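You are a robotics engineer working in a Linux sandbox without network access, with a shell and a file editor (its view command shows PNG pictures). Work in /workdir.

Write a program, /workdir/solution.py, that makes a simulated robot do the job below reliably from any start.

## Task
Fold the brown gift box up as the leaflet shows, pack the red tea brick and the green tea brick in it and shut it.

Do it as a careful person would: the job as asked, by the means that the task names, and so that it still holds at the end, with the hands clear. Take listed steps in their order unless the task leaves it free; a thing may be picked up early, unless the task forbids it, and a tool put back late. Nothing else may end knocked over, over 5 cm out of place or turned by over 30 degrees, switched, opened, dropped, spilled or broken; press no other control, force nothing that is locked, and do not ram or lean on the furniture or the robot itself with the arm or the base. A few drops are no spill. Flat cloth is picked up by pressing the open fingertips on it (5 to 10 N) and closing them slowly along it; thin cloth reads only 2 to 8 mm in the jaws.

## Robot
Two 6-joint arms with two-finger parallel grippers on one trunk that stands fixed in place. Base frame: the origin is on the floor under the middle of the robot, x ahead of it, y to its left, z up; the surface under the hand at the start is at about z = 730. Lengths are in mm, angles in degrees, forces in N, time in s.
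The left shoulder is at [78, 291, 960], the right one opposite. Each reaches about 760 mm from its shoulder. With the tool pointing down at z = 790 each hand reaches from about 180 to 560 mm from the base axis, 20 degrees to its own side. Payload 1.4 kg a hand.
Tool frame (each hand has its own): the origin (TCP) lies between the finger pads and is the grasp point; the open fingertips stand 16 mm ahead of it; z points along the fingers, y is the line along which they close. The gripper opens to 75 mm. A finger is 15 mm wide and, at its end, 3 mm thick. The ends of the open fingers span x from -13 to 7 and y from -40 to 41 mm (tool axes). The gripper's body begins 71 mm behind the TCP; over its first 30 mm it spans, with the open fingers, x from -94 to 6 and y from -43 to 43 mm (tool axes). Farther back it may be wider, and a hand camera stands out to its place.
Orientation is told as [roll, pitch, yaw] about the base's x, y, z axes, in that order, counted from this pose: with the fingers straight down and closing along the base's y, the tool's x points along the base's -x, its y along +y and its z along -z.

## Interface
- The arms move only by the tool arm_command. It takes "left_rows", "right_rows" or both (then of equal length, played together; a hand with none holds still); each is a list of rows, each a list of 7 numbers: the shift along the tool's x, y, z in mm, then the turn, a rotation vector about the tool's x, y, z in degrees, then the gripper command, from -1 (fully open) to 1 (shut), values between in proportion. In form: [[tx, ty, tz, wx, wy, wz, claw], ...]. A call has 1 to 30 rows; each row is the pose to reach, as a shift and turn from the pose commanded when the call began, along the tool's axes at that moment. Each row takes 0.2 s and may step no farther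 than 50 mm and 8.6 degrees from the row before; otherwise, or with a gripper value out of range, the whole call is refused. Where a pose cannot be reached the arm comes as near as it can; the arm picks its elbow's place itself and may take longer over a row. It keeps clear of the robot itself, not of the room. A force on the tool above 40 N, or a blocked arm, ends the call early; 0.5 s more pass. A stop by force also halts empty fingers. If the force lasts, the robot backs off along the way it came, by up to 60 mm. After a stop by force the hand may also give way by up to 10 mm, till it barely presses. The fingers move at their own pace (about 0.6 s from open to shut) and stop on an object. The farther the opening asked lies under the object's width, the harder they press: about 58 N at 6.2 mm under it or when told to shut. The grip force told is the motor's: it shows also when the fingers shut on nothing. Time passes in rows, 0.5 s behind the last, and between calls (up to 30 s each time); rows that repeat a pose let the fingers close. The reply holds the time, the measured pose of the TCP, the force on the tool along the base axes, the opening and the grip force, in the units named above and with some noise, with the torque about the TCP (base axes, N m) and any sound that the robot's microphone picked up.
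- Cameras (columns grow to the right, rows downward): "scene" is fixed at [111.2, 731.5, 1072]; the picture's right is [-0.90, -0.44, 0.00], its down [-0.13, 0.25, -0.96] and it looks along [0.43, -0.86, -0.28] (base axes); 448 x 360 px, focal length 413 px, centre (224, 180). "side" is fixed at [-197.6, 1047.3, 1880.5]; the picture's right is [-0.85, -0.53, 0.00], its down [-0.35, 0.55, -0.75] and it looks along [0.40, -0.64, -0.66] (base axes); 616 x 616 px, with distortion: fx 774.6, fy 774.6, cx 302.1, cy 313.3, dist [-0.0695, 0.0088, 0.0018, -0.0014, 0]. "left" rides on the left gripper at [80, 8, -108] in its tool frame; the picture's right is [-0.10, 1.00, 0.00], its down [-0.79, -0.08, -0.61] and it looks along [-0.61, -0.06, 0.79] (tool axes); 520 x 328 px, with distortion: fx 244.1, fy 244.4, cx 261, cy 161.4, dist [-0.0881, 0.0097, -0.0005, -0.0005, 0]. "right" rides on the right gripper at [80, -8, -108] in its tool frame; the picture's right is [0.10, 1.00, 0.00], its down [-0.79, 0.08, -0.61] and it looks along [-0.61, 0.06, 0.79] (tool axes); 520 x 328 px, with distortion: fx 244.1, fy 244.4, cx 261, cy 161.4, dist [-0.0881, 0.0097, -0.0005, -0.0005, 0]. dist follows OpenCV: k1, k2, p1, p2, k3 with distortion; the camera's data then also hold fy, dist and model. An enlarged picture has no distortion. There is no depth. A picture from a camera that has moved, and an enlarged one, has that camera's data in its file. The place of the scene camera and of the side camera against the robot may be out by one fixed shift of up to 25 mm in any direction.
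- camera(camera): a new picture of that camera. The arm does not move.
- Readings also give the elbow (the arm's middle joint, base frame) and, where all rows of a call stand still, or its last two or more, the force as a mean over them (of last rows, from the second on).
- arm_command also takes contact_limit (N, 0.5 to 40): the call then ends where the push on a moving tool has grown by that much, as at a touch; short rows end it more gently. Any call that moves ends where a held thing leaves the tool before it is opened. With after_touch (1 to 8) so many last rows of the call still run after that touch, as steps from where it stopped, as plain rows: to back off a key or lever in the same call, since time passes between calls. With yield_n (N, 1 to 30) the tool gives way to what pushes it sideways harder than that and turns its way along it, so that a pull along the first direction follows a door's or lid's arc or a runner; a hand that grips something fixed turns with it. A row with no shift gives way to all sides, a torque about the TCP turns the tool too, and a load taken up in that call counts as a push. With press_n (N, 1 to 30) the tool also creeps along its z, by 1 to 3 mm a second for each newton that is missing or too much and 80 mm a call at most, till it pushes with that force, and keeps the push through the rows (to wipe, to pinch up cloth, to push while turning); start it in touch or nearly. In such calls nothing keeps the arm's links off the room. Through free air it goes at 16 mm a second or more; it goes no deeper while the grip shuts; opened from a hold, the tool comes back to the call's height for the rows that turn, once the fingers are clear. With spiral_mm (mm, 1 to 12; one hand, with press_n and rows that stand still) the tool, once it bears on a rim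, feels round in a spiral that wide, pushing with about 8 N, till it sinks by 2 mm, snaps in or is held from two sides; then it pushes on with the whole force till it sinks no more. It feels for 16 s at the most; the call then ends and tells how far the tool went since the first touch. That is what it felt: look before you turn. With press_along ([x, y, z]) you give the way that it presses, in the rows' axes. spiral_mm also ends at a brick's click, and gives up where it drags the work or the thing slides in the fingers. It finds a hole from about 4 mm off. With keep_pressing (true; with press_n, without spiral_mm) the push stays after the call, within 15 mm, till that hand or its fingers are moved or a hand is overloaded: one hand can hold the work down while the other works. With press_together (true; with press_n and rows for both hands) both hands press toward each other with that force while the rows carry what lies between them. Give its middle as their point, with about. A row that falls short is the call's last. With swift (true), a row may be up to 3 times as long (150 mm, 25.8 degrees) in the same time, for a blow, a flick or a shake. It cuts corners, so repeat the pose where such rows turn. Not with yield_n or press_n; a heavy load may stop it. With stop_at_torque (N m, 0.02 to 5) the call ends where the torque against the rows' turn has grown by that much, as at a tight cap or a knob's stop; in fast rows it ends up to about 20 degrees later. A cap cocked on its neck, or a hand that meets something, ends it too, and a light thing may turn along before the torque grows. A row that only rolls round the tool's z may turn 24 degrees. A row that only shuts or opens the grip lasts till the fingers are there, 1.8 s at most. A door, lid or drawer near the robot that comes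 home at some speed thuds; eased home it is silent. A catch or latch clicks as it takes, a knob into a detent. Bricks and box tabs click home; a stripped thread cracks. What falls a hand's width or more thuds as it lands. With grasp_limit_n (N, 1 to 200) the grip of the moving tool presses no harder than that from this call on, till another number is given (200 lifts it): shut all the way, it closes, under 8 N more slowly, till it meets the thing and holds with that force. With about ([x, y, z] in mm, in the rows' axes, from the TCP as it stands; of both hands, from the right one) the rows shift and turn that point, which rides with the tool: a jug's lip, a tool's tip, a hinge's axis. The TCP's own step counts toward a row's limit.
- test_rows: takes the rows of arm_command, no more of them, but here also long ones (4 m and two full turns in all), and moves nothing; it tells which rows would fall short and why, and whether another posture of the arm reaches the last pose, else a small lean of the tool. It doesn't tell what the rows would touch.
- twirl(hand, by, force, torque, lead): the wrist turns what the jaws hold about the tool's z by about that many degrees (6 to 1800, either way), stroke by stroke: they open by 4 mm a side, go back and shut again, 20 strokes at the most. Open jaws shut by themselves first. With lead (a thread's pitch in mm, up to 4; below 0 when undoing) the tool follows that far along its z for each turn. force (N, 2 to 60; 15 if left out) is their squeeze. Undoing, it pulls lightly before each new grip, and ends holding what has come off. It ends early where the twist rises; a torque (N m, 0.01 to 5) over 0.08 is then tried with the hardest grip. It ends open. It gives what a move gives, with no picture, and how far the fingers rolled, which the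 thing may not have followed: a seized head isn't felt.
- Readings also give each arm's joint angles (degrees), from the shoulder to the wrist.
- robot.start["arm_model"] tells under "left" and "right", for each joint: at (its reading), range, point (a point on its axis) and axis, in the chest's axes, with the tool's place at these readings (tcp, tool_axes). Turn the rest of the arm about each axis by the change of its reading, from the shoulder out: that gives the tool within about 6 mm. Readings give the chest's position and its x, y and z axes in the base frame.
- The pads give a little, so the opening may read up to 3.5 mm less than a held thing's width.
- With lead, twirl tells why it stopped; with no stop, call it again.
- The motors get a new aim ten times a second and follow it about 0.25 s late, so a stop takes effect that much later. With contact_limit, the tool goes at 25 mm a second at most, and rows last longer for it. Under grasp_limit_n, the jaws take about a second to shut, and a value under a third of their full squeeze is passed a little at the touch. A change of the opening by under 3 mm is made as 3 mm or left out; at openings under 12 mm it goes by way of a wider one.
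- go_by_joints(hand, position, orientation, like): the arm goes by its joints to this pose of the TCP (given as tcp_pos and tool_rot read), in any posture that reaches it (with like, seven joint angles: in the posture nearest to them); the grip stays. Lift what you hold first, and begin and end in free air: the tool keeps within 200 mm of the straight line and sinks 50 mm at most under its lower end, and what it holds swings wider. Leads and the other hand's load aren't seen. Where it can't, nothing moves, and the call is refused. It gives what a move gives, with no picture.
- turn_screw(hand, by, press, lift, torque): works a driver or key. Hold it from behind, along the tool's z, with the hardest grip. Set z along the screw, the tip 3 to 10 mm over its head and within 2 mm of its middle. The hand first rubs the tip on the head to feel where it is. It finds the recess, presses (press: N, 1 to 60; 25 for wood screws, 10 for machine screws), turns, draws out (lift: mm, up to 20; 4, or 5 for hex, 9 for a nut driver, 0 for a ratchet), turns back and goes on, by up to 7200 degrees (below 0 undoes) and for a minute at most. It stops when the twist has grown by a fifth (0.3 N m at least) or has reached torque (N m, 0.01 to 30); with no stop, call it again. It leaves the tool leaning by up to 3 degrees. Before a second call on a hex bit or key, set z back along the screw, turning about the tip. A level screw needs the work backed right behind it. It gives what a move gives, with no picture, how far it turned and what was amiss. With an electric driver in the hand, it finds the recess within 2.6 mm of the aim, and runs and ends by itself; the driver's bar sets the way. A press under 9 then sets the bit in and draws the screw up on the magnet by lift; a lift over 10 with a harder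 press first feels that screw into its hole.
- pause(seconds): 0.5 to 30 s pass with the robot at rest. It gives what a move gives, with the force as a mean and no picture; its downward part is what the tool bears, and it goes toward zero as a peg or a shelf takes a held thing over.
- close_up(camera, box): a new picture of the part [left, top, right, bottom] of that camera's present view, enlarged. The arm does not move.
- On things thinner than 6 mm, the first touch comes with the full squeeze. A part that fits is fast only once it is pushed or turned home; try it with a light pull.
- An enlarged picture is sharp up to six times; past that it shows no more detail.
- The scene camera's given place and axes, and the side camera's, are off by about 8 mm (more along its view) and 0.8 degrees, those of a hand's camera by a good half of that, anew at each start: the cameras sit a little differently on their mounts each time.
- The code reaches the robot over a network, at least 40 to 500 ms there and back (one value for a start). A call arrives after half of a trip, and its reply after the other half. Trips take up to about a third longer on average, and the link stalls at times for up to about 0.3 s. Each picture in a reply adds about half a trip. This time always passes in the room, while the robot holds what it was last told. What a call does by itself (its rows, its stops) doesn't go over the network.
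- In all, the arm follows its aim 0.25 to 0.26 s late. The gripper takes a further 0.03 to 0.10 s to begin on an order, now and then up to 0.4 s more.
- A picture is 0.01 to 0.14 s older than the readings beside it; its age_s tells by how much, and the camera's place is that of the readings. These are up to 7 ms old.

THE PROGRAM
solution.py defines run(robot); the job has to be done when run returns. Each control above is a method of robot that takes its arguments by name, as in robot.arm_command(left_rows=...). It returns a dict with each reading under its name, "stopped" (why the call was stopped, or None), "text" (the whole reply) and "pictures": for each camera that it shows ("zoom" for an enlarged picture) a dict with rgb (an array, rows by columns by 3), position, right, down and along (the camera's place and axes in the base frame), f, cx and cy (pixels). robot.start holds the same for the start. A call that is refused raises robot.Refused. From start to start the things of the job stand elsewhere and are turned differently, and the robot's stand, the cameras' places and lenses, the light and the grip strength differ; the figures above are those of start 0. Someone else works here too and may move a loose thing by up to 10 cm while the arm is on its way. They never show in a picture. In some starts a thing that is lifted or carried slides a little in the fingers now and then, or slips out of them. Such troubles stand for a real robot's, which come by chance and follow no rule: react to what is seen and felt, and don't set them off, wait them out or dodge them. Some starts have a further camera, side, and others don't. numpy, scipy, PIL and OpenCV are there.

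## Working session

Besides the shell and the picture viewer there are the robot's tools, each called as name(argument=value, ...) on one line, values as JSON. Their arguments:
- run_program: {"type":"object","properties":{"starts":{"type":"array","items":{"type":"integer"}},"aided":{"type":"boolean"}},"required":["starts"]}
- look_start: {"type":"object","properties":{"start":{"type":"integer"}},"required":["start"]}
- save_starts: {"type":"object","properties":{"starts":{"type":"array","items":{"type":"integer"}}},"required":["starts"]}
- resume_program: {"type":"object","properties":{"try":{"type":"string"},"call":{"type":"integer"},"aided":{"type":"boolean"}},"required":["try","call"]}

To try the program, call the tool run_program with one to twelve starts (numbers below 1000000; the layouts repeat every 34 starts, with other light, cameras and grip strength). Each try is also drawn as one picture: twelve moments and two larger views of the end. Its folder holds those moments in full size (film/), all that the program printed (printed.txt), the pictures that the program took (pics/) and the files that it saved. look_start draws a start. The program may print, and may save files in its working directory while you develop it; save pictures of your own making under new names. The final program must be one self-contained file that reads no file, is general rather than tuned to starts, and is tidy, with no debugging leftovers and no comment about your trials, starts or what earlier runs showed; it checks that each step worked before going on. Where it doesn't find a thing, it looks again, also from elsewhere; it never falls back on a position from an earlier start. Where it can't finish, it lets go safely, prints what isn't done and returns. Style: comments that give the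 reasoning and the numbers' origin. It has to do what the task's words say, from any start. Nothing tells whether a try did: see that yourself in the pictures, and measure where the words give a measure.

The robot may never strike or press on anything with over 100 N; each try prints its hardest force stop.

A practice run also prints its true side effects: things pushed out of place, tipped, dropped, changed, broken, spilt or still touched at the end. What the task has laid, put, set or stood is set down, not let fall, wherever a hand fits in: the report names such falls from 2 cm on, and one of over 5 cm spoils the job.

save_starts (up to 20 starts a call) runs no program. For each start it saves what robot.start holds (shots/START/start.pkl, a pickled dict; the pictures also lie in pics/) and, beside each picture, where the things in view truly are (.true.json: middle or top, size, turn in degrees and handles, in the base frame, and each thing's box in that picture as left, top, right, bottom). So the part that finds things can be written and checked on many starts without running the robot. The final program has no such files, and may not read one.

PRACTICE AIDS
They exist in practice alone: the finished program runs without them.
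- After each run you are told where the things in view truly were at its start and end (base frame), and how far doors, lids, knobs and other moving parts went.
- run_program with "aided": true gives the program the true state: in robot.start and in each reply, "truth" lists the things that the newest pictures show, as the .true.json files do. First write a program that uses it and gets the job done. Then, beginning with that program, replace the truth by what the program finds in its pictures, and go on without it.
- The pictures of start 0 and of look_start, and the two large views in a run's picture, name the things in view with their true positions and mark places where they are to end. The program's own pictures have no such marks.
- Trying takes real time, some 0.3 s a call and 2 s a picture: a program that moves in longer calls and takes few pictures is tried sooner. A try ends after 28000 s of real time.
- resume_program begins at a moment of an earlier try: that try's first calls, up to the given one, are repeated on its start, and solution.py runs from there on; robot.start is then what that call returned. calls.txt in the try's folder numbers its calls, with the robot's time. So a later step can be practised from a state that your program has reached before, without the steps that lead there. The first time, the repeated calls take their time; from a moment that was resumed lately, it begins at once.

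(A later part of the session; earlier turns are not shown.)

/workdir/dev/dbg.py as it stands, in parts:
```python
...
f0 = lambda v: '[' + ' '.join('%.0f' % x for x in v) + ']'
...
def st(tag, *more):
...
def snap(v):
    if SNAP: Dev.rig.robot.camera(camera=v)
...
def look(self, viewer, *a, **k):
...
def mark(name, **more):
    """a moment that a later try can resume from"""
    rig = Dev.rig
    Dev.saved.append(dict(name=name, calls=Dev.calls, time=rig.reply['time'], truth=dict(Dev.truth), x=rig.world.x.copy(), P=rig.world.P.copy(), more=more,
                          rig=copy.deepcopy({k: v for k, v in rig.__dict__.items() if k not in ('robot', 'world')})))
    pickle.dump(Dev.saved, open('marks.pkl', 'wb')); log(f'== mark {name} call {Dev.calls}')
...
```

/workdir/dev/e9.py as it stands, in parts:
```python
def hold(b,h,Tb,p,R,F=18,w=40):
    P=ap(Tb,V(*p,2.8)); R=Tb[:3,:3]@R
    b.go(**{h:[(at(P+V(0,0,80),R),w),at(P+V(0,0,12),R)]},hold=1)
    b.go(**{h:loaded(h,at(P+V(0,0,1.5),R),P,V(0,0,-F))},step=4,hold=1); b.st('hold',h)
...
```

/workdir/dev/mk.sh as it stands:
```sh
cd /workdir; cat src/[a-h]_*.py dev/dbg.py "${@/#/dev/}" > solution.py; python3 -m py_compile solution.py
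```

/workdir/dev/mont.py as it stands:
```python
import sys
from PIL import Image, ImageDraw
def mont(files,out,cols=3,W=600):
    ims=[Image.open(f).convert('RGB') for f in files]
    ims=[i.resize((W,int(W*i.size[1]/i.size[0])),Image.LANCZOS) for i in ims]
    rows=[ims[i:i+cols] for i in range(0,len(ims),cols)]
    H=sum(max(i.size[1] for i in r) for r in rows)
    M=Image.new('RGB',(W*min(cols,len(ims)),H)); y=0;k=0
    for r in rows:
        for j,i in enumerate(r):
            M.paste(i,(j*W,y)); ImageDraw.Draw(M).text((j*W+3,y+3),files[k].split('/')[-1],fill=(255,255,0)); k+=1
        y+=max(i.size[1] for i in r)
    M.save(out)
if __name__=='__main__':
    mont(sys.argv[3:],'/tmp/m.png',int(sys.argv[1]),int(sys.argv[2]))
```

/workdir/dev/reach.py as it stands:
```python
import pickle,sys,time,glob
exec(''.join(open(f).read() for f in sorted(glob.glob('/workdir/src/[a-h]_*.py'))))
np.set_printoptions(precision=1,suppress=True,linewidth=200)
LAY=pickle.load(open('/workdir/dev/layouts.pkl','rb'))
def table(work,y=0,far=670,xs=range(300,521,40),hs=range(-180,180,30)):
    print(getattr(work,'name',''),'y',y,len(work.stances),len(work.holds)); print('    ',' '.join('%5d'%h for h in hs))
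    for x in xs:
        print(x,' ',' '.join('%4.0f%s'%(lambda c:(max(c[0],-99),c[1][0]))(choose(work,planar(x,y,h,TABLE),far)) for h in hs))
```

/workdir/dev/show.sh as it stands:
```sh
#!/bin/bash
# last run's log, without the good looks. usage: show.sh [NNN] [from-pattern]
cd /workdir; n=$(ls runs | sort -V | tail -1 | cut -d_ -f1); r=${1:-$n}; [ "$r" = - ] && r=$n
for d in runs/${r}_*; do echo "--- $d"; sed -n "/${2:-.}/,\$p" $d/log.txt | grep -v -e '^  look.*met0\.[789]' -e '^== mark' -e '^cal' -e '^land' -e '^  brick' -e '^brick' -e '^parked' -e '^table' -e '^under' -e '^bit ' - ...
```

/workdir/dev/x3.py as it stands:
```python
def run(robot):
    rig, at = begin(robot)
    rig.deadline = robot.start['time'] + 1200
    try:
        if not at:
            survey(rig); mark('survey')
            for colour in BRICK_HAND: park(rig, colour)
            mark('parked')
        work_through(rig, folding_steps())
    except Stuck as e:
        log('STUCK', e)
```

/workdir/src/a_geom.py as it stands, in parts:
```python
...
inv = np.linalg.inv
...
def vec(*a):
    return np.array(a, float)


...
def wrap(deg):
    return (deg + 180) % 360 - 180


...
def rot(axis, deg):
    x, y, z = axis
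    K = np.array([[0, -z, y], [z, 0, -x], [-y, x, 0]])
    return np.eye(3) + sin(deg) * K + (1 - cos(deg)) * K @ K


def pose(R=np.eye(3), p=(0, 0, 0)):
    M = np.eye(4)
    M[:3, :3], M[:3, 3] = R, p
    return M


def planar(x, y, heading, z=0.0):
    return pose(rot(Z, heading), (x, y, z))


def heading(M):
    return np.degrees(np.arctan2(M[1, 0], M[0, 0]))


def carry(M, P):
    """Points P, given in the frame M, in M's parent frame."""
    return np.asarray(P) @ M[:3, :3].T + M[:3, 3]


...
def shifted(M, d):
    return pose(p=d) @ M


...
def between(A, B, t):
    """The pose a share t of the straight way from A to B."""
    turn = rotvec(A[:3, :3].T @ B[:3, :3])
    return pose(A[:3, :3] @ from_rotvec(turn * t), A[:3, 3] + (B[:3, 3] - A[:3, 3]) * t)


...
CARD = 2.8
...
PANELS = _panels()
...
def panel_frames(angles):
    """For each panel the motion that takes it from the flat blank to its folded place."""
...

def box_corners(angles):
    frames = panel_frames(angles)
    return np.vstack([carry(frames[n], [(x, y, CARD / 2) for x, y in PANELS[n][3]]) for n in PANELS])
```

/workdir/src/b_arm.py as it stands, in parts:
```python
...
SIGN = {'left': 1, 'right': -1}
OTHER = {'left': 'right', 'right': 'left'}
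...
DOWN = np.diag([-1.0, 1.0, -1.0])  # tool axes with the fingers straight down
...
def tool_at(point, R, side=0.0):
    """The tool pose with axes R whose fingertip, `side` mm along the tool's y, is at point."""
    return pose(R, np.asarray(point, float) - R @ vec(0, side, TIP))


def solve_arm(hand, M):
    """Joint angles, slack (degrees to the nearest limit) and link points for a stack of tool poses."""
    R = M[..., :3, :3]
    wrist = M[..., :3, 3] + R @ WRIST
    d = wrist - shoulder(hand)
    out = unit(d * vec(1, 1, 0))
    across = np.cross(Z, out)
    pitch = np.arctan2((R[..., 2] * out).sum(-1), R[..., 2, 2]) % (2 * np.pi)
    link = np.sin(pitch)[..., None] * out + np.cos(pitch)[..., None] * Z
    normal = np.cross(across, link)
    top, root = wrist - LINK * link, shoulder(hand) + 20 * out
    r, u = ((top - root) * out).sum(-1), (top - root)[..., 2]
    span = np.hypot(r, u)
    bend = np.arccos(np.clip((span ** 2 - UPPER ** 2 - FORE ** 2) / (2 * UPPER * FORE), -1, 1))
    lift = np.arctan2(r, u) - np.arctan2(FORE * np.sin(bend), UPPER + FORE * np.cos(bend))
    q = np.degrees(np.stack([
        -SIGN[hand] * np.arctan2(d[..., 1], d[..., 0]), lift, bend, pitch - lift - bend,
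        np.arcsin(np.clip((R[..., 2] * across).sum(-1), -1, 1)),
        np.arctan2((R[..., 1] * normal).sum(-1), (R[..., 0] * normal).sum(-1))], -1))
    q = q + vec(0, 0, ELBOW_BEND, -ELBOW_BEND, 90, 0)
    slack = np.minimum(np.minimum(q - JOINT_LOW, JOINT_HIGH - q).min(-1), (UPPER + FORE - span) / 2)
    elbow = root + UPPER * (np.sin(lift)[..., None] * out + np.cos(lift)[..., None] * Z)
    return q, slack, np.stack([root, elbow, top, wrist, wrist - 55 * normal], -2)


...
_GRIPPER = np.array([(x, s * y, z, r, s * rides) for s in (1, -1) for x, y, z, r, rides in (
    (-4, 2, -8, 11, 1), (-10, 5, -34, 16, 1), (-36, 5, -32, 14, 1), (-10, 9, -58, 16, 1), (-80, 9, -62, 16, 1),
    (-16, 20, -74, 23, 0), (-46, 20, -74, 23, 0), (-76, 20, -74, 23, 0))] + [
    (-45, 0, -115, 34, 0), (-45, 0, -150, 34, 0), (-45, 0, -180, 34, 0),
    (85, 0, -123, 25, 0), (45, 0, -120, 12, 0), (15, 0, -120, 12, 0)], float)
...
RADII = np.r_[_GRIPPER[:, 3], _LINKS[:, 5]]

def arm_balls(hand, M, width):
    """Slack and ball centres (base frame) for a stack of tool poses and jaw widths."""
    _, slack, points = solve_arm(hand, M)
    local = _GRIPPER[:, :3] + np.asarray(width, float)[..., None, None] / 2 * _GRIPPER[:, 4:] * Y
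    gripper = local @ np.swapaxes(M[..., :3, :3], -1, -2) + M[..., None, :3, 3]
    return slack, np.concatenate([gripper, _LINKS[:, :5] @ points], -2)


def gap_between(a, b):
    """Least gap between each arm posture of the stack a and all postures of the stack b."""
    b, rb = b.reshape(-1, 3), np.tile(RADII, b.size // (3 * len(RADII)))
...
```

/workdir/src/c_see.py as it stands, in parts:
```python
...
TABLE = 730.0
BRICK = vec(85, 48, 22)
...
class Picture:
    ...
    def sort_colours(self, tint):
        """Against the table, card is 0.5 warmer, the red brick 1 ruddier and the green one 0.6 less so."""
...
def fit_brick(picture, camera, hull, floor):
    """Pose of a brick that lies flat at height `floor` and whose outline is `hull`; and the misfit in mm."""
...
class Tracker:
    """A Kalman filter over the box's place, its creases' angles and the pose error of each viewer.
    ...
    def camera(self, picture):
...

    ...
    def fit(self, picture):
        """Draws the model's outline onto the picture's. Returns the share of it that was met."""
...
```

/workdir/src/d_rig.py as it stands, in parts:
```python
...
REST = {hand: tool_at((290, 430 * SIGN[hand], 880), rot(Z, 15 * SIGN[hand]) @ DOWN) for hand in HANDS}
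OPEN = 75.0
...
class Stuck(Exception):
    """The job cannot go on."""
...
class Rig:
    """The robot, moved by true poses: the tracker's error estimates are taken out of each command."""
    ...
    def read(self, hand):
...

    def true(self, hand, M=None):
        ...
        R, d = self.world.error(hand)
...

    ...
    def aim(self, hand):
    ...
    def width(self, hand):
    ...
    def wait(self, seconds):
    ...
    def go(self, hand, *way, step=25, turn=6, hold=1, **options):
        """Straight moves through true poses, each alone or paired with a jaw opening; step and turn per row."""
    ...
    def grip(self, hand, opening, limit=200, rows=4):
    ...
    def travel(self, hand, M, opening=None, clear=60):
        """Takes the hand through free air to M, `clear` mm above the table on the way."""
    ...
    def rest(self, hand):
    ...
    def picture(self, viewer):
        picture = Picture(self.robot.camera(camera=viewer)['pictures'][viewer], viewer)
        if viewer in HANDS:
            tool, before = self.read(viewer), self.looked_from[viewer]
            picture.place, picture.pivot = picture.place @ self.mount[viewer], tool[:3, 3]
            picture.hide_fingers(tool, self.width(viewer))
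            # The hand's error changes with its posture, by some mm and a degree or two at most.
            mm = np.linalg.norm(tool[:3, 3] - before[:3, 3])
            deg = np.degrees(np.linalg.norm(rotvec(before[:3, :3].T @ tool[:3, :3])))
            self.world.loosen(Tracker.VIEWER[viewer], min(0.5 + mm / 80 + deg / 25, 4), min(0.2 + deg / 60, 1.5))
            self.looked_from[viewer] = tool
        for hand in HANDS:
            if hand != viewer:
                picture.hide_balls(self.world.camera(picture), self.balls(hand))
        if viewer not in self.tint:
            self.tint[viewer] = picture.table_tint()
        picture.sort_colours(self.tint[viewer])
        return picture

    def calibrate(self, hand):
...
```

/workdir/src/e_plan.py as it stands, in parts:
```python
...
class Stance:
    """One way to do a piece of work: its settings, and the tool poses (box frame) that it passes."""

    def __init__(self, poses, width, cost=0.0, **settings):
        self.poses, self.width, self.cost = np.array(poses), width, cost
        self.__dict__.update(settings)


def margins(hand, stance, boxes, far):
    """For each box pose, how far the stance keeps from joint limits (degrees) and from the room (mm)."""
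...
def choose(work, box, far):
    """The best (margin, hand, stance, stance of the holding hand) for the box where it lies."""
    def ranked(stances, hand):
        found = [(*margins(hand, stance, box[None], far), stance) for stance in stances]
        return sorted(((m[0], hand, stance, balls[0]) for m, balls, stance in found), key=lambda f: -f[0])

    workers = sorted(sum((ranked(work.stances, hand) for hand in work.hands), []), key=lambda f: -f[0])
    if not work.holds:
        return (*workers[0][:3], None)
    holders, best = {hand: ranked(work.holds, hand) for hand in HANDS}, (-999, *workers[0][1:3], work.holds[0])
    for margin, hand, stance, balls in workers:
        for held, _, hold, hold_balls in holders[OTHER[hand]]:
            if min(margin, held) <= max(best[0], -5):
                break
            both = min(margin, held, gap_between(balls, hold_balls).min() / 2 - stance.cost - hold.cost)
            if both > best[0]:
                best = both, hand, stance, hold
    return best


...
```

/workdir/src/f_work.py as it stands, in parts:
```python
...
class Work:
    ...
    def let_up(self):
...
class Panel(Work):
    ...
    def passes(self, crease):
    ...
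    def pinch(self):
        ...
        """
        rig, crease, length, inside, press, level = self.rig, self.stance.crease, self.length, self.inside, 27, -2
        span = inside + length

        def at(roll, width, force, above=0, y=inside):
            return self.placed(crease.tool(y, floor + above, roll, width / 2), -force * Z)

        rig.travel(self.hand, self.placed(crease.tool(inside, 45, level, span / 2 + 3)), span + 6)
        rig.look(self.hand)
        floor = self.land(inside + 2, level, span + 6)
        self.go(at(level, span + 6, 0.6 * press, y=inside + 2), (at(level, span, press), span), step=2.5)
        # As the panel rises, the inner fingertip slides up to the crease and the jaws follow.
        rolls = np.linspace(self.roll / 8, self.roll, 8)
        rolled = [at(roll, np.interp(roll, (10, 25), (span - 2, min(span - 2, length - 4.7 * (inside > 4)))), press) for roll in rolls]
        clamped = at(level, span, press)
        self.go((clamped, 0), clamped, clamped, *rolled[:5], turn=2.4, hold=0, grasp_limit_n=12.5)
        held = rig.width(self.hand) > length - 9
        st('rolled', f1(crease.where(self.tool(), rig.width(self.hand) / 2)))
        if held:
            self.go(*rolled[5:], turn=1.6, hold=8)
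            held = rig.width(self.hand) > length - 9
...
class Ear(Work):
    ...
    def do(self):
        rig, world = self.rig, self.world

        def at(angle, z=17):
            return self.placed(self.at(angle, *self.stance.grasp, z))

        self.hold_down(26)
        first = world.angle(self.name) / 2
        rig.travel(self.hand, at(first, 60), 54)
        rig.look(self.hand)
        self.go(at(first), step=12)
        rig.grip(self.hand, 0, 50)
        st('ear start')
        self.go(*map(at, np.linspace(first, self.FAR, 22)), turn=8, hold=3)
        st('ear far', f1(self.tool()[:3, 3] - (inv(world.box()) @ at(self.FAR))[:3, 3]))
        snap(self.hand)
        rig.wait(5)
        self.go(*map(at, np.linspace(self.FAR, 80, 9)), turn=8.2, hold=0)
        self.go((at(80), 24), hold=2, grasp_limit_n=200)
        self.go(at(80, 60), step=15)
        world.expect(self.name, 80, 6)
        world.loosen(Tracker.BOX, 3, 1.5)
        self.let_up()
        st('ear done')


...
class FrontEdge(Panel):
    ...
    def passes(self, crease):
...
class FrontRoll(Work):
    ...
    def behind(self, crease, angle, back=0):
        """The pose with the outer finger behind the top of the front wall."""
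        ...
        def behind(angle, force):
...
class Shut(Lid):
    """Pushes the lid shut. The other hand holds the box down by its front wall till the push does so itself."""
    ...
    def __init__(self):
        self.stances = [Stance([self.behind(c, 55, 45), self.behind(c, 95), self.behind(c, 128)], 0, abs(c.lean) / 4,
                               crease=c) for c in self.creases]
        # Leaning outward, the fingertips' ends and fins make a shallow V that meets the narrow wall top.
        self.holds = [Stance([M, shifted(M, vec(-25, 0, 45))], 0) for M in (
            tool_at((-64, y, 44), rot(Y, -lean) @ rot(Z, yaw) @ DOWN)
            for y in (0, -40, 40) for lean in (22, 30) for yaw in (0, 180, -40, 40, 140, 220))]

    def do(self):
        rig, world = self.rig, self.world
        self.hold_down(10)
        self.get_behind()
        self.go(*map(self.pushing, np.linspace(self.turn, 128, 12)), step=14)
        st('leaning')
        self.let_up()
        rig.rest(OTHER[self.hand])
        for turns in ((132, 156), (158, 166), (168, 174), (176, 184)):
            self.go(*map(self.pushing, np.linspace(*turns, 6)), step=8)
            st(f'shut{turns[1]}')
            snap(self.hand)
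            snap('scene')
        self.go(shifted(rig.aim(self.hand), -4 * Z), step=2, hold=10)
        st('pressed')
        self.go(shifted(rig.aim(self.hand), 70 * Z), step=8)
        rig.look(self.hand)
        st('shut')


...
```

View /tmp/m.png

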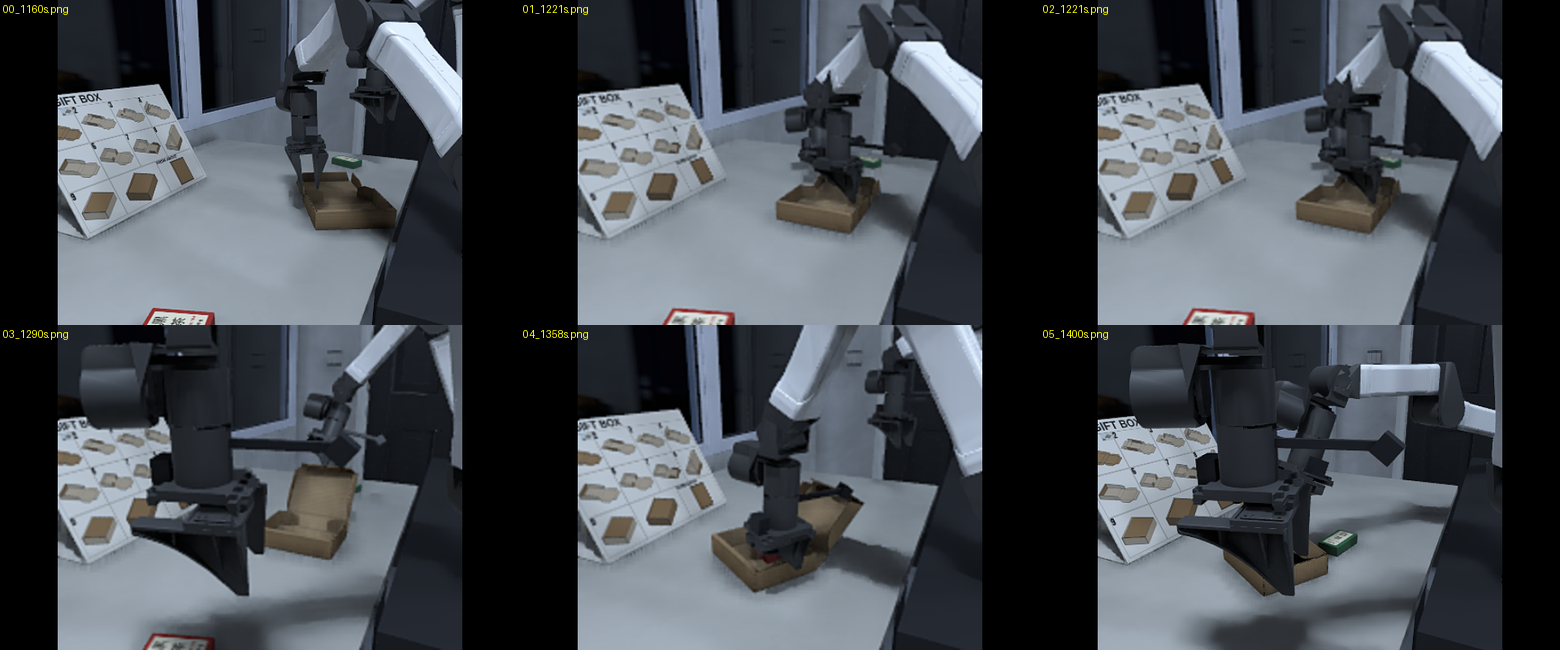

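```bash
cd /workdir; cat > src/g_pack.py <<'EOF'


# ---------------------------------------------------------------- the bricks
BRICK_HAND = {'red': 'left', 'green': 'right'}
GRASPS = [Stance([tool_at((0, 0, z), rot(Y, lean) @ DOWN) for z in (7, 70)], OPEN, abs(lean) / 5)
          for lean in (0, -12, 12, -24, 24)]
BRICK_RIM = np.array([(x, y, 0) for x in (-42, -21, 0, 21, 42) for y in (-24, 24)], float)
HALF_TURN = planar(0, 0, 180)


def see_brick(rig, pictures, colour):
    """The brick's pose from the picture that shows it best, or None. The leaflet's drawings lie beyond `far`."""
    fits = [fit_brick(picture, rig.world.camera(picture), hull, TABLE + 1)
            for picture in pictures for hull in picture.bricks[colour]]
    log('  brick', colour, [(f0(M[:2, 3]), round(heading(M)), round(float(misfit), 1)) for M, misfit in fits])
    fits = [(M, misfit) for M, misfit in fits if misfit < 4 and 120 < M[0, 3] < rig.far]
    return min(fits, key=lambda fit: fit[1])[0] if fits else None


def find_brick(rig, colour):
    """Looks for a brick from high above, over one part of the table after the other."""
    hand = BRICK_HAND[colour]
    for x, y, turn in ((290, 300, 0), (290, 420, 25), (290, 150, -20), (380, 300, 0), (230, 300, 0)):
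        rig.travel(hand, tool_at((x, y * SIGN[hand], 960), rot(Z, turn * SIGN[hand]) @ DOWN), OPEN)
        seen = see_brick(rig, [rig.picture(hand), rig.picture('scene')], colour)
        if seen is not None:
            return seen
    raise Stuck(f'the {colour} brick is not in sight')


def bring_brick(rig, colour, plan):
    """Carries a brick along the way that plan(brick) gives with the grasp, and sets it down at its end."""
    hand = BRICK_HAND[colour]
    for _ in range(6):
        if rig.bricks[colour] is None:
            rig.bricks[colour] = find_brick(rig, colour)
        grasp, way = plan(rig.bricks[colour])
        rig.travel(hand, way[0] @ grasp.poses[1], OPEN)
        seen = rig.bricks[colour] = see_brick(rig, [rig.picture(hand)], colour)
        if seen is None:
            continue
        if abs(wrap(heading(seen) - heading(way[0]))) > 90:
            seen = seen @ HALF_TURN
        if np.linalg.norm(seen[:2, 3] - way[0][:2, 3]) > 25 or abs(wrap(heading(seen) - heading(way[0]))) > 15:
            continue
        rig.go(hand, seen @ shifted(grasp.poses[0], 28 * Z), seen @ grasp.poses[0], step=12)
        rig.grip(hand, 0, 35)
        st('brick gripped')
        held = inv(seen) @ rig.true(hand)

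        def holding():
            return abs(rig.width(hand) - BRICK[1]) < 6

        if holding() and rig.go(hand, *(way[1:-1] @ held), step=25, turn=8) and holding():
            st('brick over')
            if set_down(rig, hand, way[-1], held) and holding():
                rig.go(hand, (rig.aim(hand), 60), hold=2, grasp_limit_n=200)
                rig.go(hand, shifted(rig.aim(hand), 70 * Z))
                rig.bricks[colour] = way[-1]
                return
        log('  lost the brick')
        rig.go(hand, (rig.aim(hand), OPEN), hold=2, loose=True, grasp_limit_n=200)
        rig.go(hand, shifted(rig.aim(hand), 70 * Z), loose=True)
        rig.bricks[colour] = see_brick(rig, [rig.picture(hand)], colour)
    raise Stuck(f'the {colour} brick cannot be carried')


def set_down(rig, hand, place, held):
    """Lowers the brick till it stands. Into the box it goes by a fresh look."""
    before = inv(rig.world.box()) @ place
    if abs(before[:2, 3]).max() < 60:
        rig.look(hand)
        place = rig.world.box() @ before
    goal = place @ held
    above = rig.aim(hand)[2, 3] - goal[2, 3]
    done = (rig.go(hand, shifted(goal, above * Z), shifted(goal, 8 * Z), step=10, hold=0)
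            and rig.go(hand, shifted(goal, -3 * Z), step=3, hold=2))
    st('set down')
    return done


def brick_way(start, corners, goal, height):
    """Brick poses from start by way of the corners to goal. It has turned before it is half way."""
    points = np.array([start[:2, 3], *corners, goal[:2, 3]])
    gone = np.r_[0, np.cumsum(np.linalg.norm(np.diff(points, axis=0), axis=1))]
    poses = []
    for t in np.linspace(0, 1, 25):
        x, y = (np.interp(t * gone[-1], gone, points[:, i]) for i in (0, 1))
        poses.append(pose(between(start, goal, min(1, 3 * t))[:3, :3], (x, y, TABLE + height(x, y))))
    return np.array([start, *poses, goal]), gone[-1]


def park(rig, colour):
    """Sets a brick aside, so that the box can be turned and the hands can lean beside it."""
    hand = BRICK_HAND[colour]
    goal = planar(np.clip(400, rig.near + 60, rig.far - 60), 440 * SIGN[hand], 20 * SIGN[hand], TABLE)

    def plan(brick):
        found = []
        for start, end in itertools.product((brick, brick @ HALF_TURN), (goal, goal @ HALF_TURN)):
            way = brick_way(start, [], end, lambda x, y: 14)[0]
            turn = abs(wrap(heading(end) - heading(start)))
            found += [(margins(hand, grasp, way[::3], rig.far)[0].min() - turn / 90, grasp, way) for grasp in GRASPS]
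        return max(found, key=lambda option: option[0])[1:]

    bring_brick(rig, colour, plan)


class Pack(Work):
    """Sets a brick down in its half of the box, lengthwise from front to back."""
    LID = {'back wall': 48, 'lid': 8, 'lid flap': 100, 'left lid wing': 95, 'right lid wing': 95}

    def __init__(self, colour):
        self.name, self.colour, self.hands = colour + ' tea brick', colour, (BRICK_HAND[colour],)
        lid = box_corners(self.LID, 6)
        lid, self.stances = cKDTree(lid[lid[:, 2] > 45]), []
        for turn, grasp in itertools.product((0, 180), GRASPS):
            place = planar(2, 33 * SIGN[self.hands[0]], turn, CARD)
            fin = carry(place @ grasp.poses[0], (-51.5, 0, -33))
            if (lid.query(carry(place @ grasp.poses[0], gripper_balls(60)))[0] - RADII[:-7]).min() > 8 and (
                    fin[0] > 0 or fin[2] > 52):
                self.stances.append(Stance(place @ grasp.poses, 55, grasp.cost, place=place, grasp=grasp))

    def plan(self, brick):
        """The best grasp and way past the raised lid. It keeps low, so that a brick that slips doesn't fall far."""
        rig, box = self.rig, self.world.box()
        card, other, found = cKDTree(self.world.rim()[0]), rig.balls(OTHER[self.hand]), []

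        def low(x, y):
            x, y, _ = carry(inv(box), (x, y, 0))
            return np.interp(max(abs(x) - 67, abs(y) - 82), (65, 110), (49, 14))

        def high(x, y):
            return np.interp(np.hypot(*(vec(x, y) - brick[:2, 3])), (0, 60), (14, 175))

        routes = [([], low, 0), ([], high, 8)] + [
            (corners, low, 0) for y in (150, -150, 180, -180) for corners in ([(0, y)], [(230, y), (0, y)])]
        for stance, start, (corners, height, cost) in itertools.product(self.stances, (brick, brick @ HALF_TURN), routes):
            way, length = brick_way(start, [carry(box, (*c, 0))[:2] for c in corners], box @ stance.place, height)
            margin, balls = margins(self.hand, Stance(stance.grasp.poses[:1], 55), way, rig.far)
            rim = BRICK_RIM @ np.swapaxes(way[2:-1, :3, :3], 1, 2) + way[2:-1, None, :3, 3]
            gaps = ((card.query(balls[1:-1])[0] - RADII).min() / 2, gap_between(balls[:, 0], other).min() / 2,
                    2 * card.query(rim)[0].min(), (way[:, 0, 3].min() - rig.near + 20) / 4)
            found.append((min(margin.min(), *gaps, 8) - cost - length / 200 - stance.cost / 2, stance.grasp, way, corners, cost))
        best = max(found, key=lambda option: option[0])
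        log('  pack plan', round(best[0], 1), best[3:])
        return best[1:3]

    def do(self):
        rig, world = self.rig, self.world
        for _ in range(3):
            bring_brick(rig, self.colour, self.plan)
            rig.look(self.hand)
            seen = see_brick(rig, [rig.last_picture], self.colour)
            st('packed')
            if seen is None:  # the walls or the fingers hide too much of it; it was let go on the base
                return
            rig.bricks[self.colour] = seen
            rim = carry(inv(world.box()) @ seen, BRICK_RIM) * (1, SIGN[self.hand], 1)
            if -56 < rim[:, 0].min() and rim[:, 0].max() < 64 and 0 < rim[:, 1].min() and rim[:, 1].max() < 73:
                return
        raise Stuck(f'the {self.name} does not lie in its place')
EOF
python3 - <<'EOF'
import re
def sub(f,a,b,n=1):
    s=open(f).read(); assert a in s,(f,a); open(f,'w').write(s.replace(a,b,n))
sub('src/a_geom.py','''def box_corners(angles):
    frames = panel_frames(angles)
    return np.vstack([carry(frames[n], [(x, y, CARD / 2) for x, y in PANELS[n][3]]) for n in PANELS])
''','''def box_corners(angles, each=1):
    """The panels' corners; with `each`, so many points along each edge."""
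    points = []
    for name, frame in panel_frames(angles).items():
        corners = np.array([(x, y, CARD / 2) for x, y in PANELS[name][3]])
        points.append(carry(frame, np.linspace(corners, np.roll(corners, 1, 0), each, endpoint=False).reshape(-1, 3)))
    return np.vstack(points)
''')
sub('src/b_arm.py','''def arm_balls(hand, M, width):''','''def gripper_balls(width):
    return _GRIPPER[:, :3] + width / 2 * _GRIPPER[:, 4:] * Y


def arm_balls(hand, M, width):''')
sub('src/b_arm.py','''    local = _GRIPPER[:, :3] + np.asarray(width, float)[..., None, None] / 2 * _GRIPPER[:, 4:] * Y
    gripper = local @''','''    gripper = gripper_balls(width) @''')
sub('src/b_arm.py','for a stack of tool poses and jaw widths.','for a stack of tool poses.')
sub('src/d_rig.py','''        picture.sort_colours(self.tint[viewer])
''','''        picture.sort_colours(self.tint[viewer])
        self.last_picture = picture
''')
sub('dev/dbg.py',"if k not in ('robot', 'world')","if k not in ('robot', 'world', 'last_picture')")
sub('src/e_plan.py','''    """One way to do a piece of work: its settings, and the tool poses (box frame) that it passes."""
''','''    """One way to do a piece of work: its settings, and the tool poses (box frame) that it passes."""
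    together = None  # how many of the poses are passed while the other hand holds the box; all if None
''')
sub('src/e_plan.py','gap_between(balls, hold_balls).min() / 2 - stance.cost - hold.cost)','''gap_between(balls[:stance.together], hold_balls).min() / 2
                       - stance.cost - hold.cost)''')
sub('src/f_work.py','''        self.stances = [Stance([self.behind(c, 55, 45), self.behind(c, 95), self.behind(c, 128)], 0, abs(c.lean) / 4,
                               crease=c) for c in self.creases]''','''        self.stances = [Stance([self.behind(c, 55, 45)] + [self.behind(c, turn) for turn in (95, 140, 160, 184)], 0,
                               abs(c.lean) / 4, crease=c, together=3) for c in self.creases]''')
sub('src/f_work.py','np.linspace(self.turn, 128, 12)','np.linspace(self.turn, 140, 14)')
sub('src/f_work.py','((132, 156), (158, 166), (168, 174), (176, 184))','((143, 158), (160, 166), (168, 174), (176, 184))')
sub('src/f_work.py','''            snap(self.hand)
            snap('scene')
''','''            snap(self.hand)
            snap(OTHER[self.hand])
''')
sub('src/f_work.py','''        self.let_up()
        rig.rest(OTHER[self.hand])
        for turns''','''        self.let_up()
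        rig.go(OTHER[self.hand], shifted(rig.aim(OTHER[self.hand]), world.box()[:3, :3] @ vec(-50, 0, 0)))
        for turns''')
sub('src/f_work.py','''        rig.look(self.hand)
        st('shut')''','''        rig.look(self.hand)
        st('shut')
        rig.wait(5)
        snap('scene')
        st('later')''')
EOF
cat > /tmp/t.py <<'EOF'
exec(open('/workdir/dev/reach.py').read())
log=print
for w in (Pack('red'),Pack('green'),Shut()):
    if hasattr(w,'colour'): print([(round(heading(s.place)),round(np.degrees(np.arcsin(s.grasp.poses[0][0,2])))) for s in w.stances])
    t=time.time(); table(w,xs=(340,390,440,490)); print(time.time()-t)
EOF
python3 /tmp/t.py
```

```text
[(0, 12), (0, 24), (180, 0), (180, 24)]
red tea brick y 0 4 0
      -180  -150  -120   -90   -60   -30     0    30    60    90   120   150
340     15l   15l   15l   13l   13l   13l   13l   15l   15l   15l   15l   15l
390     13l   15l   15l   13l   13l   13l   13l   15l   15l   15l   15l   15l
440     10l   10l    7l   10l   13l   13l   13l   13l   15l   15l   10l   10l
490     10l   -6l  -14l   -1l   10l   10l   11l   13l   14l   10l   10l   10l
0.06842303276062012
[(0, 12), (0, 24), (180, 0), (180, 24)]
green tea brick y 0 4 0
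      -180  -150  -120   -90   -60   -30     0    30    60    90   120   150
340     15r   15r   15r   15r   15r   15r   13r   13r   13r   13r   15r   15r
390     13r   15r   15r   15r   15r   15r   13r   13r   13r   13r   15r   15r
440     10r   10r   10r   15r   15r   13r   13r   13r   13r   10r    7r   10r
490     10r   10r   10r   10r   14r   13r   11r   10r   10r   -1r  -14r   -6r
0.06589865684509277
lid y 0 10 36
      -180  -150  -120   -90   -60   -30     0    30    60    90   120   150
340    -99l  -99l    0r   15r   12r  -99r  -99r  -99l   12l   15l    0l  -99l
390    -99l  -99r   10r   15r   10r  -99r  -99l  -99l   10l   15l   10l  -99l
440    -99l  -99r   15r   12r    3r  -99r  -99l  -99l    3l   12l   15l  -99l
490    -99l  -99r    8r   10r  -99r  -99r  -99l  -99l  -99l   10l    8l  -99l
1.1016514301300049
```

```bash
cd /workdir; cat > /tmp/sub.py <<'EOF'
def sub(f,a,b,n=1):
    f='/workdir/'+f; s=open(f).read(); assert a in s,(f,a[:80]); open(f,'w').write(s.replace(a,b,n))
def cut(f,a,b,new=''):
    """replace from the start of a up to (not including) b"""
    f='/workdir/'+f; s=open(f).read(); i=s.index(a); j=s.index(b,i+1) if b else len(s); open(f,'w').write(s[:i]+new+s[j:])
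EOF
cp /tmp/sub.py dev/sub.py
python3 - <<'EOF'
exec(open('/workdir/dev/sub.py').read())
cut('src/g_pack.py',"    LID = {'back wall'","    def plan(self, brick):",'''
    def __init__(self, colour):
        self.name, self.colour, self.hands = colour + ' tea brick', colour, (BRICK_HAND[colour],)
        self.stances = []
        # With its fin toward the raised lid, the hand must lean away from it to clear the wings.
        for turn, grasp in ((180, GRASPS[0]), (0, GRASPS[1]), (0, GRASPS[3])):
            place = planar(2, 33 * SIGN[self.hands[0]], turn, CARD)
            self.stances.append(Stance(place @ grasp.poses, 55, grasp.cost, place=place, grasp=grasp))

''')
cut('src/a_geom.py','def box_corners','# ----','''def box_corners(angles):
    frames = panel_frames(angles)
    return np.vstack([carry(frames[n], [(x, y, CARD / 2) for x, y in PANELS[n][3]]) for n in PANELS])


''')
sub('src/b_arm.py','''def gripper_balls(width):
    return _GRIPPER[:, :3] + width / 2 * _GRIPPER[:, 4:] * Y


''','')
sub('src/b_arm.py','''    gripper = gripper_balls(width) @''','''    local = _GRIPPER[:, :3] + width / 2 * _GRIPPER[:, 4:] * Y
    gripper = local @''')
EOF
cat > /tmp/t.py <<'EOF'
exec(open('/workdir/dev/reach.py').read())
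log=print; f0=lambda v:v
for g in GRASPS: print(g.poses[0][:3,2])
m=pickle.load(open('/workdir/runs/035_start0/marks.pkl','rb')); m=[k for k in m if k['name']=='back wall'][0]
rig=Rig.__new__(Rig); rig.__dict__.update(m['rig']); rig.world=Tracker(); rig.world.x=m['x']; rig.world.P=m['P']
for c in ('green','red'):
    w=Pack(c); w.start(rig,w.hands[0],None,None); t=time.time()
    rig.balls=lambda h: arm_balls(h,REST[h],75)[1]
    g,way=w.plan(rig.bricks[c]); print(time.time()-t, g.poses[0][:3,2]); print(np.c_[way[::3,:3,3],[heading(M) for M in way[::3]]])
EOF
python3 /tmp/t.py
```

```text
[ 0.  0. -1.]
[ 0.2  0.  -1. ]
[-0.2  0.  -1. ]
[ 0.4  0.  -0.9]
[-0.4  0.  -0.9]
  pack plan 1.8 ([(230, -150), (0, -150)], 0)
0.49041318893432617 [ 0.  0. -1.]
[[ 400.  -440.   730.   -20. ]
 [ 369.3 -399.5  744.     7.7]
 [ 323.3 -338.9  744.    49.2]
 [ 277.3 -278.2  744.    90.7]
 [ 241.3 -214.1  744.    90.7]
 [ 240.4 -137.9  775.2   90.7]
 [ 239.4  -61.7  776.7   90.7]
 [ 254.2   -1.1  779.    90.7]
 [ 330.3   -1.5  779.    90.7]]
  pack plan 4.6 ([], 0)
0.5335900783538818 [ 0.2  0.  -1. ]
[[400.  440.  730.   20. ]
 [401.8 403.3 744.   -7.3]
 [404.5 348.2 744.  -48.3]
 [407.2 293.1 744.  -89.3]
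 [409.9 238.  744.  -89.3]
 [412.7 182.9 744.  -89.3]
 [415.4 127.8 779.  -89.3]
 [418.1  72.7 779.  -89.3]
 [420.8  17.6 779.  -89.3]]Traceback (most recent call last):
  File "<stdin>", line 12, in <module>
  File "<string>", line 5, in cut
ValueError: substring not found
```

```bash
cd /workdir; python3 - <<'EOF'
exec(open('/workdir/dev/sub.py').read())
cut('src/a_geom.py','def box_corners',None,'''def box_corners(angles):
    frames = panel_frames(angles)
    return np.vstack([carry(frames[n], [(x, y, CARD / 2) for x, y in PANELS[n][3]]) for n in PANELS])
''')
sub('src/b_arm.py','''def gripper_balls(width):
    return _GRIPPER[:, :3] + width / 2 * _GRIPPER[:, 4:] * Y


''','')
sub('src/b_arm.py','''    gripper = gripper_balls(width) @''','''    local = _GRIPPER[:, :3] + width / 2 * _GRIPPER[:, 4:] * Y
    gripper = local @''')
EOF
head -c 300 src/b_arm.py; sed -i 's/+ 1200/+ 400/' dev/x3.py; bash dev/mk.sh x3.py
```

```text
# ---------------------------------------------------------------- the arms
# Link lengths and joint ranges are those of robot.start["arm_model"]: a yaw joint, three
# parallel pitch joints, and two wrist joints that meet in one point.
HANDS = ('left', 'right')
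SIGN = {'left': 1, 'right': -1}
OTHER 
```

resume_program(try="035_start0", call=515, aided=true)

```text
start 0: the program ran to its end; ended at 1409 s after 56 calls; force stops 0; side effects: gift box lid is still touched; picture: runs/036_start0/film.png
truly, at the start (base frame, mm): brown gift box middle [387.0, 59.0, 731.0], turned -91.0 degrees; red tea brick middle [427.0, 240.0, 741.0], turned -72.0 degrees; brown gift box inside top [389.0, 59.0, 733.0], turned -91.0 degrees; green tea brick middle [433.0, -203.0, 741.0], turned 52.0 degrees; brown gift box right front ear middle [298.0, -41.0, 731.0], turned to -0.0 degrees (shut 90.0, open 0.0); brown gift box right side middle [385.0, -43.0, 731.0], turned to 0.0 degrees (shut 90.0, open 0.0); brown gift box front wall middle [301.0, 60.0, 731.0], turned to -0.0 degrees (shut 90.0, open 0.0); brown gift box wall top middle [278.0, 61.0, 731.0], turned to -0.0 degrees (shut 90.0, open 0.0); brown gift box right back ear middle [471.0, -44.0, 731.0], turned to 0.0 degrees (shut 90.0, open 0.0); brown gift box inner wall middle [255.0, 61.0, 731.0], turned to 0.0 degrees (shut 90.0, open 0.0); brown gift box left front ear middle [301.0, 161.0, 731.0], turned to -0.0 degrees (shut 90.0, open 0.0); brown gift box back wall middle [473.0, 57.0, 731.0], turned to -0.0 degrees (shut 90.0, open 0.0); brown gift box left side middle [389.0, 160.0, 731.0], turned to 0.0 degrees (shut 90.0, open 0.0); brown gift box right lid wing middle [555.0, -36.0, 731.0], turned to 0.0 degrees (shut 90.0, open 0.0); brown gift box lid middle [554.0, 55.0, 731.0], turned to 0.0 degrees (shut 90.0, open 0.0); brown gift box left back ear middle [474.0, 158.0, 731.0], turned to 0.0 degrees (shut 90.0, open 0.0)
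truly, at the end (base frame, mm): brown gift box middle [387.0, 16.0, 731.0], turned -179.0 degrees; red tea brick middle [420.0, 17.0, 744.0], turned -179.0 degrees; brown gift box inside top [388.0, 14.0, 733.0], turned -179.0 degrees; green tea brick middle [354.0, 9.0, 744.0], turned -178.0 degrees; brown gift box lid flap middle [386.0, 60.0, 808.0], turned to 98.7 degrees (shut 90.0, open 0.0); brown gift box lid middle [388.0, 1.0, 796.0], turned to 71.8 degrees (shut 90.0, open 0.0); brown gift box wall top middle [386.0, 79.0, 770.0], turned to 91.1 degrees (shut 90.0, open 0.0); brown gift box inner wall middle [386.0, 76.0, 751.0], turned to 87.9 degrees (shut 90.0, open 0.0); brown gift box front wall middle [386.0, 83.0, 751.0], turned to 89.2 degrees (shut 90.0, open 0.0); brown gift box left lid wing middle [463.0, 11.0, 784.0], turned to 97.9 degrees (shut 90.0, open 0.0); brown gift box right lid wing middle [312.0, 7.0, 784.0], turned to 95.0 degrees (shut 90.0, open 0.0); brown gift box right front ear middle [328.0, 78.0, 751.0], turned to 89.5 degrees (shut 90.0, open 0.0); brown gift box left side middle [469.0, 18.0, 751.0], turned to 89.4 degrees (shut 90.0, open 0.0); brown gift box right side middle [306.0, 14.0, 751.0], turned to 89.4 degrees (shut 90.0, open 0.0); brown gift box back wall middle [389.0, -53.0, 751.0], turned to 83.2 degrees (shut 90.0, open 0.0); brown gift box left back ear middle [448.0, -46.0, 751.0], turned to 88.9 degrees (shut 90.0, open 0.0)
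truly, parts that move: brown gift box right front ear turns from 90 (shut) to 0 (open) degrees: -0 at the start, -0 to 90.1 on the way, 89.5 at the end; brown gift box right side turns from 90 (shut) to 0 (open) degrees: 0 at the start, 0 to 91.6 on the way, 89.4 at the end; brown gift box front wall turns from 90 (shut) to 0 (open) degrees: -0 at the start, -0 to 90.7 on the way, 89.2 at the end; brown gift box wall top turns from 90 (shut) to 0 (open) degrees: -0 at the start, -0 to 91.1 on the way, 91.1 at the end; brown gift box right back ear turns from 90 (shut) to 0 (open) degrees: 0 at the start, 0 to 147.3 on the way, 90.2 at the end; brown gift box inner wall turns from 90 (shut) to 0 (open) degrees: 0 at the start, 0 to 97.8 on the way, 87.9 at the end; brown gift box left front ear turns from 90 (shut) to 0 (open) degrees: -0 at the start, -0 to 89.5 on the way, 89.5 at the end; brown gift box back wall turns from 90 (shut) to 0 (open) degrees: -0 at the start, -1.5 to 90.7 on the way, 83.2 at the end
```

```bash
cd /workdir; bash dev/show.sh - . 60
```

```text
--- runs/036_start0
resumed /workdir/runs/035_start0/marks.pkl back wall
WORK green tea brick right 15
  pack plan 1.8 ([(230, -150), (0, -150)], 0)
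  look right c524 met0.64 box[388.7 0.7 -89.3] err[1.7 -12.7 2.2 -0.7 1.3 0.4]
set down c526 r:F[0 1 7] w47.7 g34 B[388 9]-90
packed c529 r:F[0 -1 -1] w59.7 g0 B[388 9]-90
WORK red tea brick left 13
  pack plan 4.6 ([], 0)
set down c539 l:F[-1 -1 6] w47.9 g33 B[388 9]-90
packed c542 l:F[0 0 -1] w59.8 g0 B[388 9]-90
WORK lid right 15
hold c548 l:F[-3 -1 8] B[388 9]-90 FW=90
leaning c552 l:F[-3 -1 7] r:F[3 -2 0] w0.0 g44 B[388 9]-89 RBE=90 BW=91 LID=50
shut158 c555 l:F[0 2 -1] r:F[2 -2 2] w0.0 g43 B[389 15]-89 FW=89 LID=68 LBE=90
shut166 c558 l:F[0 1 -1] r:F[2 3 8] w0.0 g44 B[389 15]-89 LID=75
shut174 c561 l:F[0 0 -1] r:F[8 2 24] w0.0 g43 B[389 15]-89 WT=89 IW=90
shut184 c564 l:F[0 1 -1] r:F[2 3 16] w0.0 g44 B[388 16]-89 WT=91 LS=89 LID=93 LF=97
pressed c567 l:F[0 1 0] r:F[4 0 19] w0.0 g43 B[387 16]-89 IW=88 LF=98
  CHEAT box [389 1 -89]
shut c569 l:F[0 1 0] r:F[0 1 0] w0.0 g44 B[387 16]-89 BW=83 LID=72 LBE=89
later c571 l:F[0 1 0] r:F[0 1 -1] w0.0 g44 B[387 16]-89
```

```bash
cd /workdir; ls runs/036_start0/pics/*.png | tail -12; python3 dev/mont.py 3 520 $(ls runs/036_start0/pics/*.png | tail -10 | head -9); grep -e brick -e look runs/036_start0/log.txt | cut -c1-160; grep "truly, parts" -r runs/036_start0/*.txt | head -1 | cut -c1-100
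```

```text
runs/036_start0/pics/611_left.png
runs/036_start0/pics/616_right.png
runs/036_start0/pics/622_right.png
runs/036_start0/pics/623_left.png
runs/036_start0/pics/625_right.png
runs/036_start0/pics/626_left.png
runs/036_start0/pics/628_right.png
runs/036_start0/pics/629_left.png
runs/036_start0/pics/631_right.png
runs/036_start0/pics/632_left.png
runs/036_start0/pics/635_right.png
runs/036_start0/pics/637_scene.png
WORK green tea brick right 15
  brick green [('[403 -438]', 159, 0.5)]
brick gripped c521 t1301 r:F[0 -0 0] w47.7 g34 B[388 9]-90 RFE=90 RS=89 FW=89 WT=81 RBE=87 IW=98 LFE=90 BW=43 LS=88 RLW=95 LID=8 LBE=84 LLW=98 LF=95
brick over c523 t1312 r:F[2 -2 -1] w47.7 g34 B[388 9]-90
  look right c524 met0.64 box[388.7 0.7 -89.3] err[1.7 -12.7 2.2 -0.7 1.3 0.4]
  look right c529 met0.76 box[388.7 0.8 -89.3] err[1.3 -13.4 1.0 -1.1 0.9 0.3]
  brick green [('[352 -2]', 90, 2.1)]
== mark green tea brick call 529
WORK red tea brick left 13
  brick red [('[400 435]', 20, 0.5)]
brick gripped c534 t1335 l:F[0 -0 1] w47.9 g33 B[388 9]-90
brick over c536 t1344 l:F[-2 -2 -1] w47.9 g33 B[388 9]-90
  look left c537 met0.88 box[388.8 0.8 -89.4] err[-0.1 4.0 -2.8 1.7 1.7 3.0]
  look left c542 met0.78 box[388.8 0.8 -89.4] err[-0.1 3.5 -3.4 1.9 1.8 3.1]
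  brick red [('[422 1]', 92, 1.7)]
== mark red tea brick call 542
  look left c545 met0.74 box[388.8 0.8 -89.4] err[2.1 -1.0 -2.1 0.2 2.7 2.6]
  look right c550 met0.85 box[388.7 0.8 -89.3] err[-0.8 -7.9 5.2 -0.1 0.9 0.4]
  look right c569 met0.96 box[387.0 15.3 -88.3] err[-1.1 -7.5 2.2 0.1 0.9 0.3]
```

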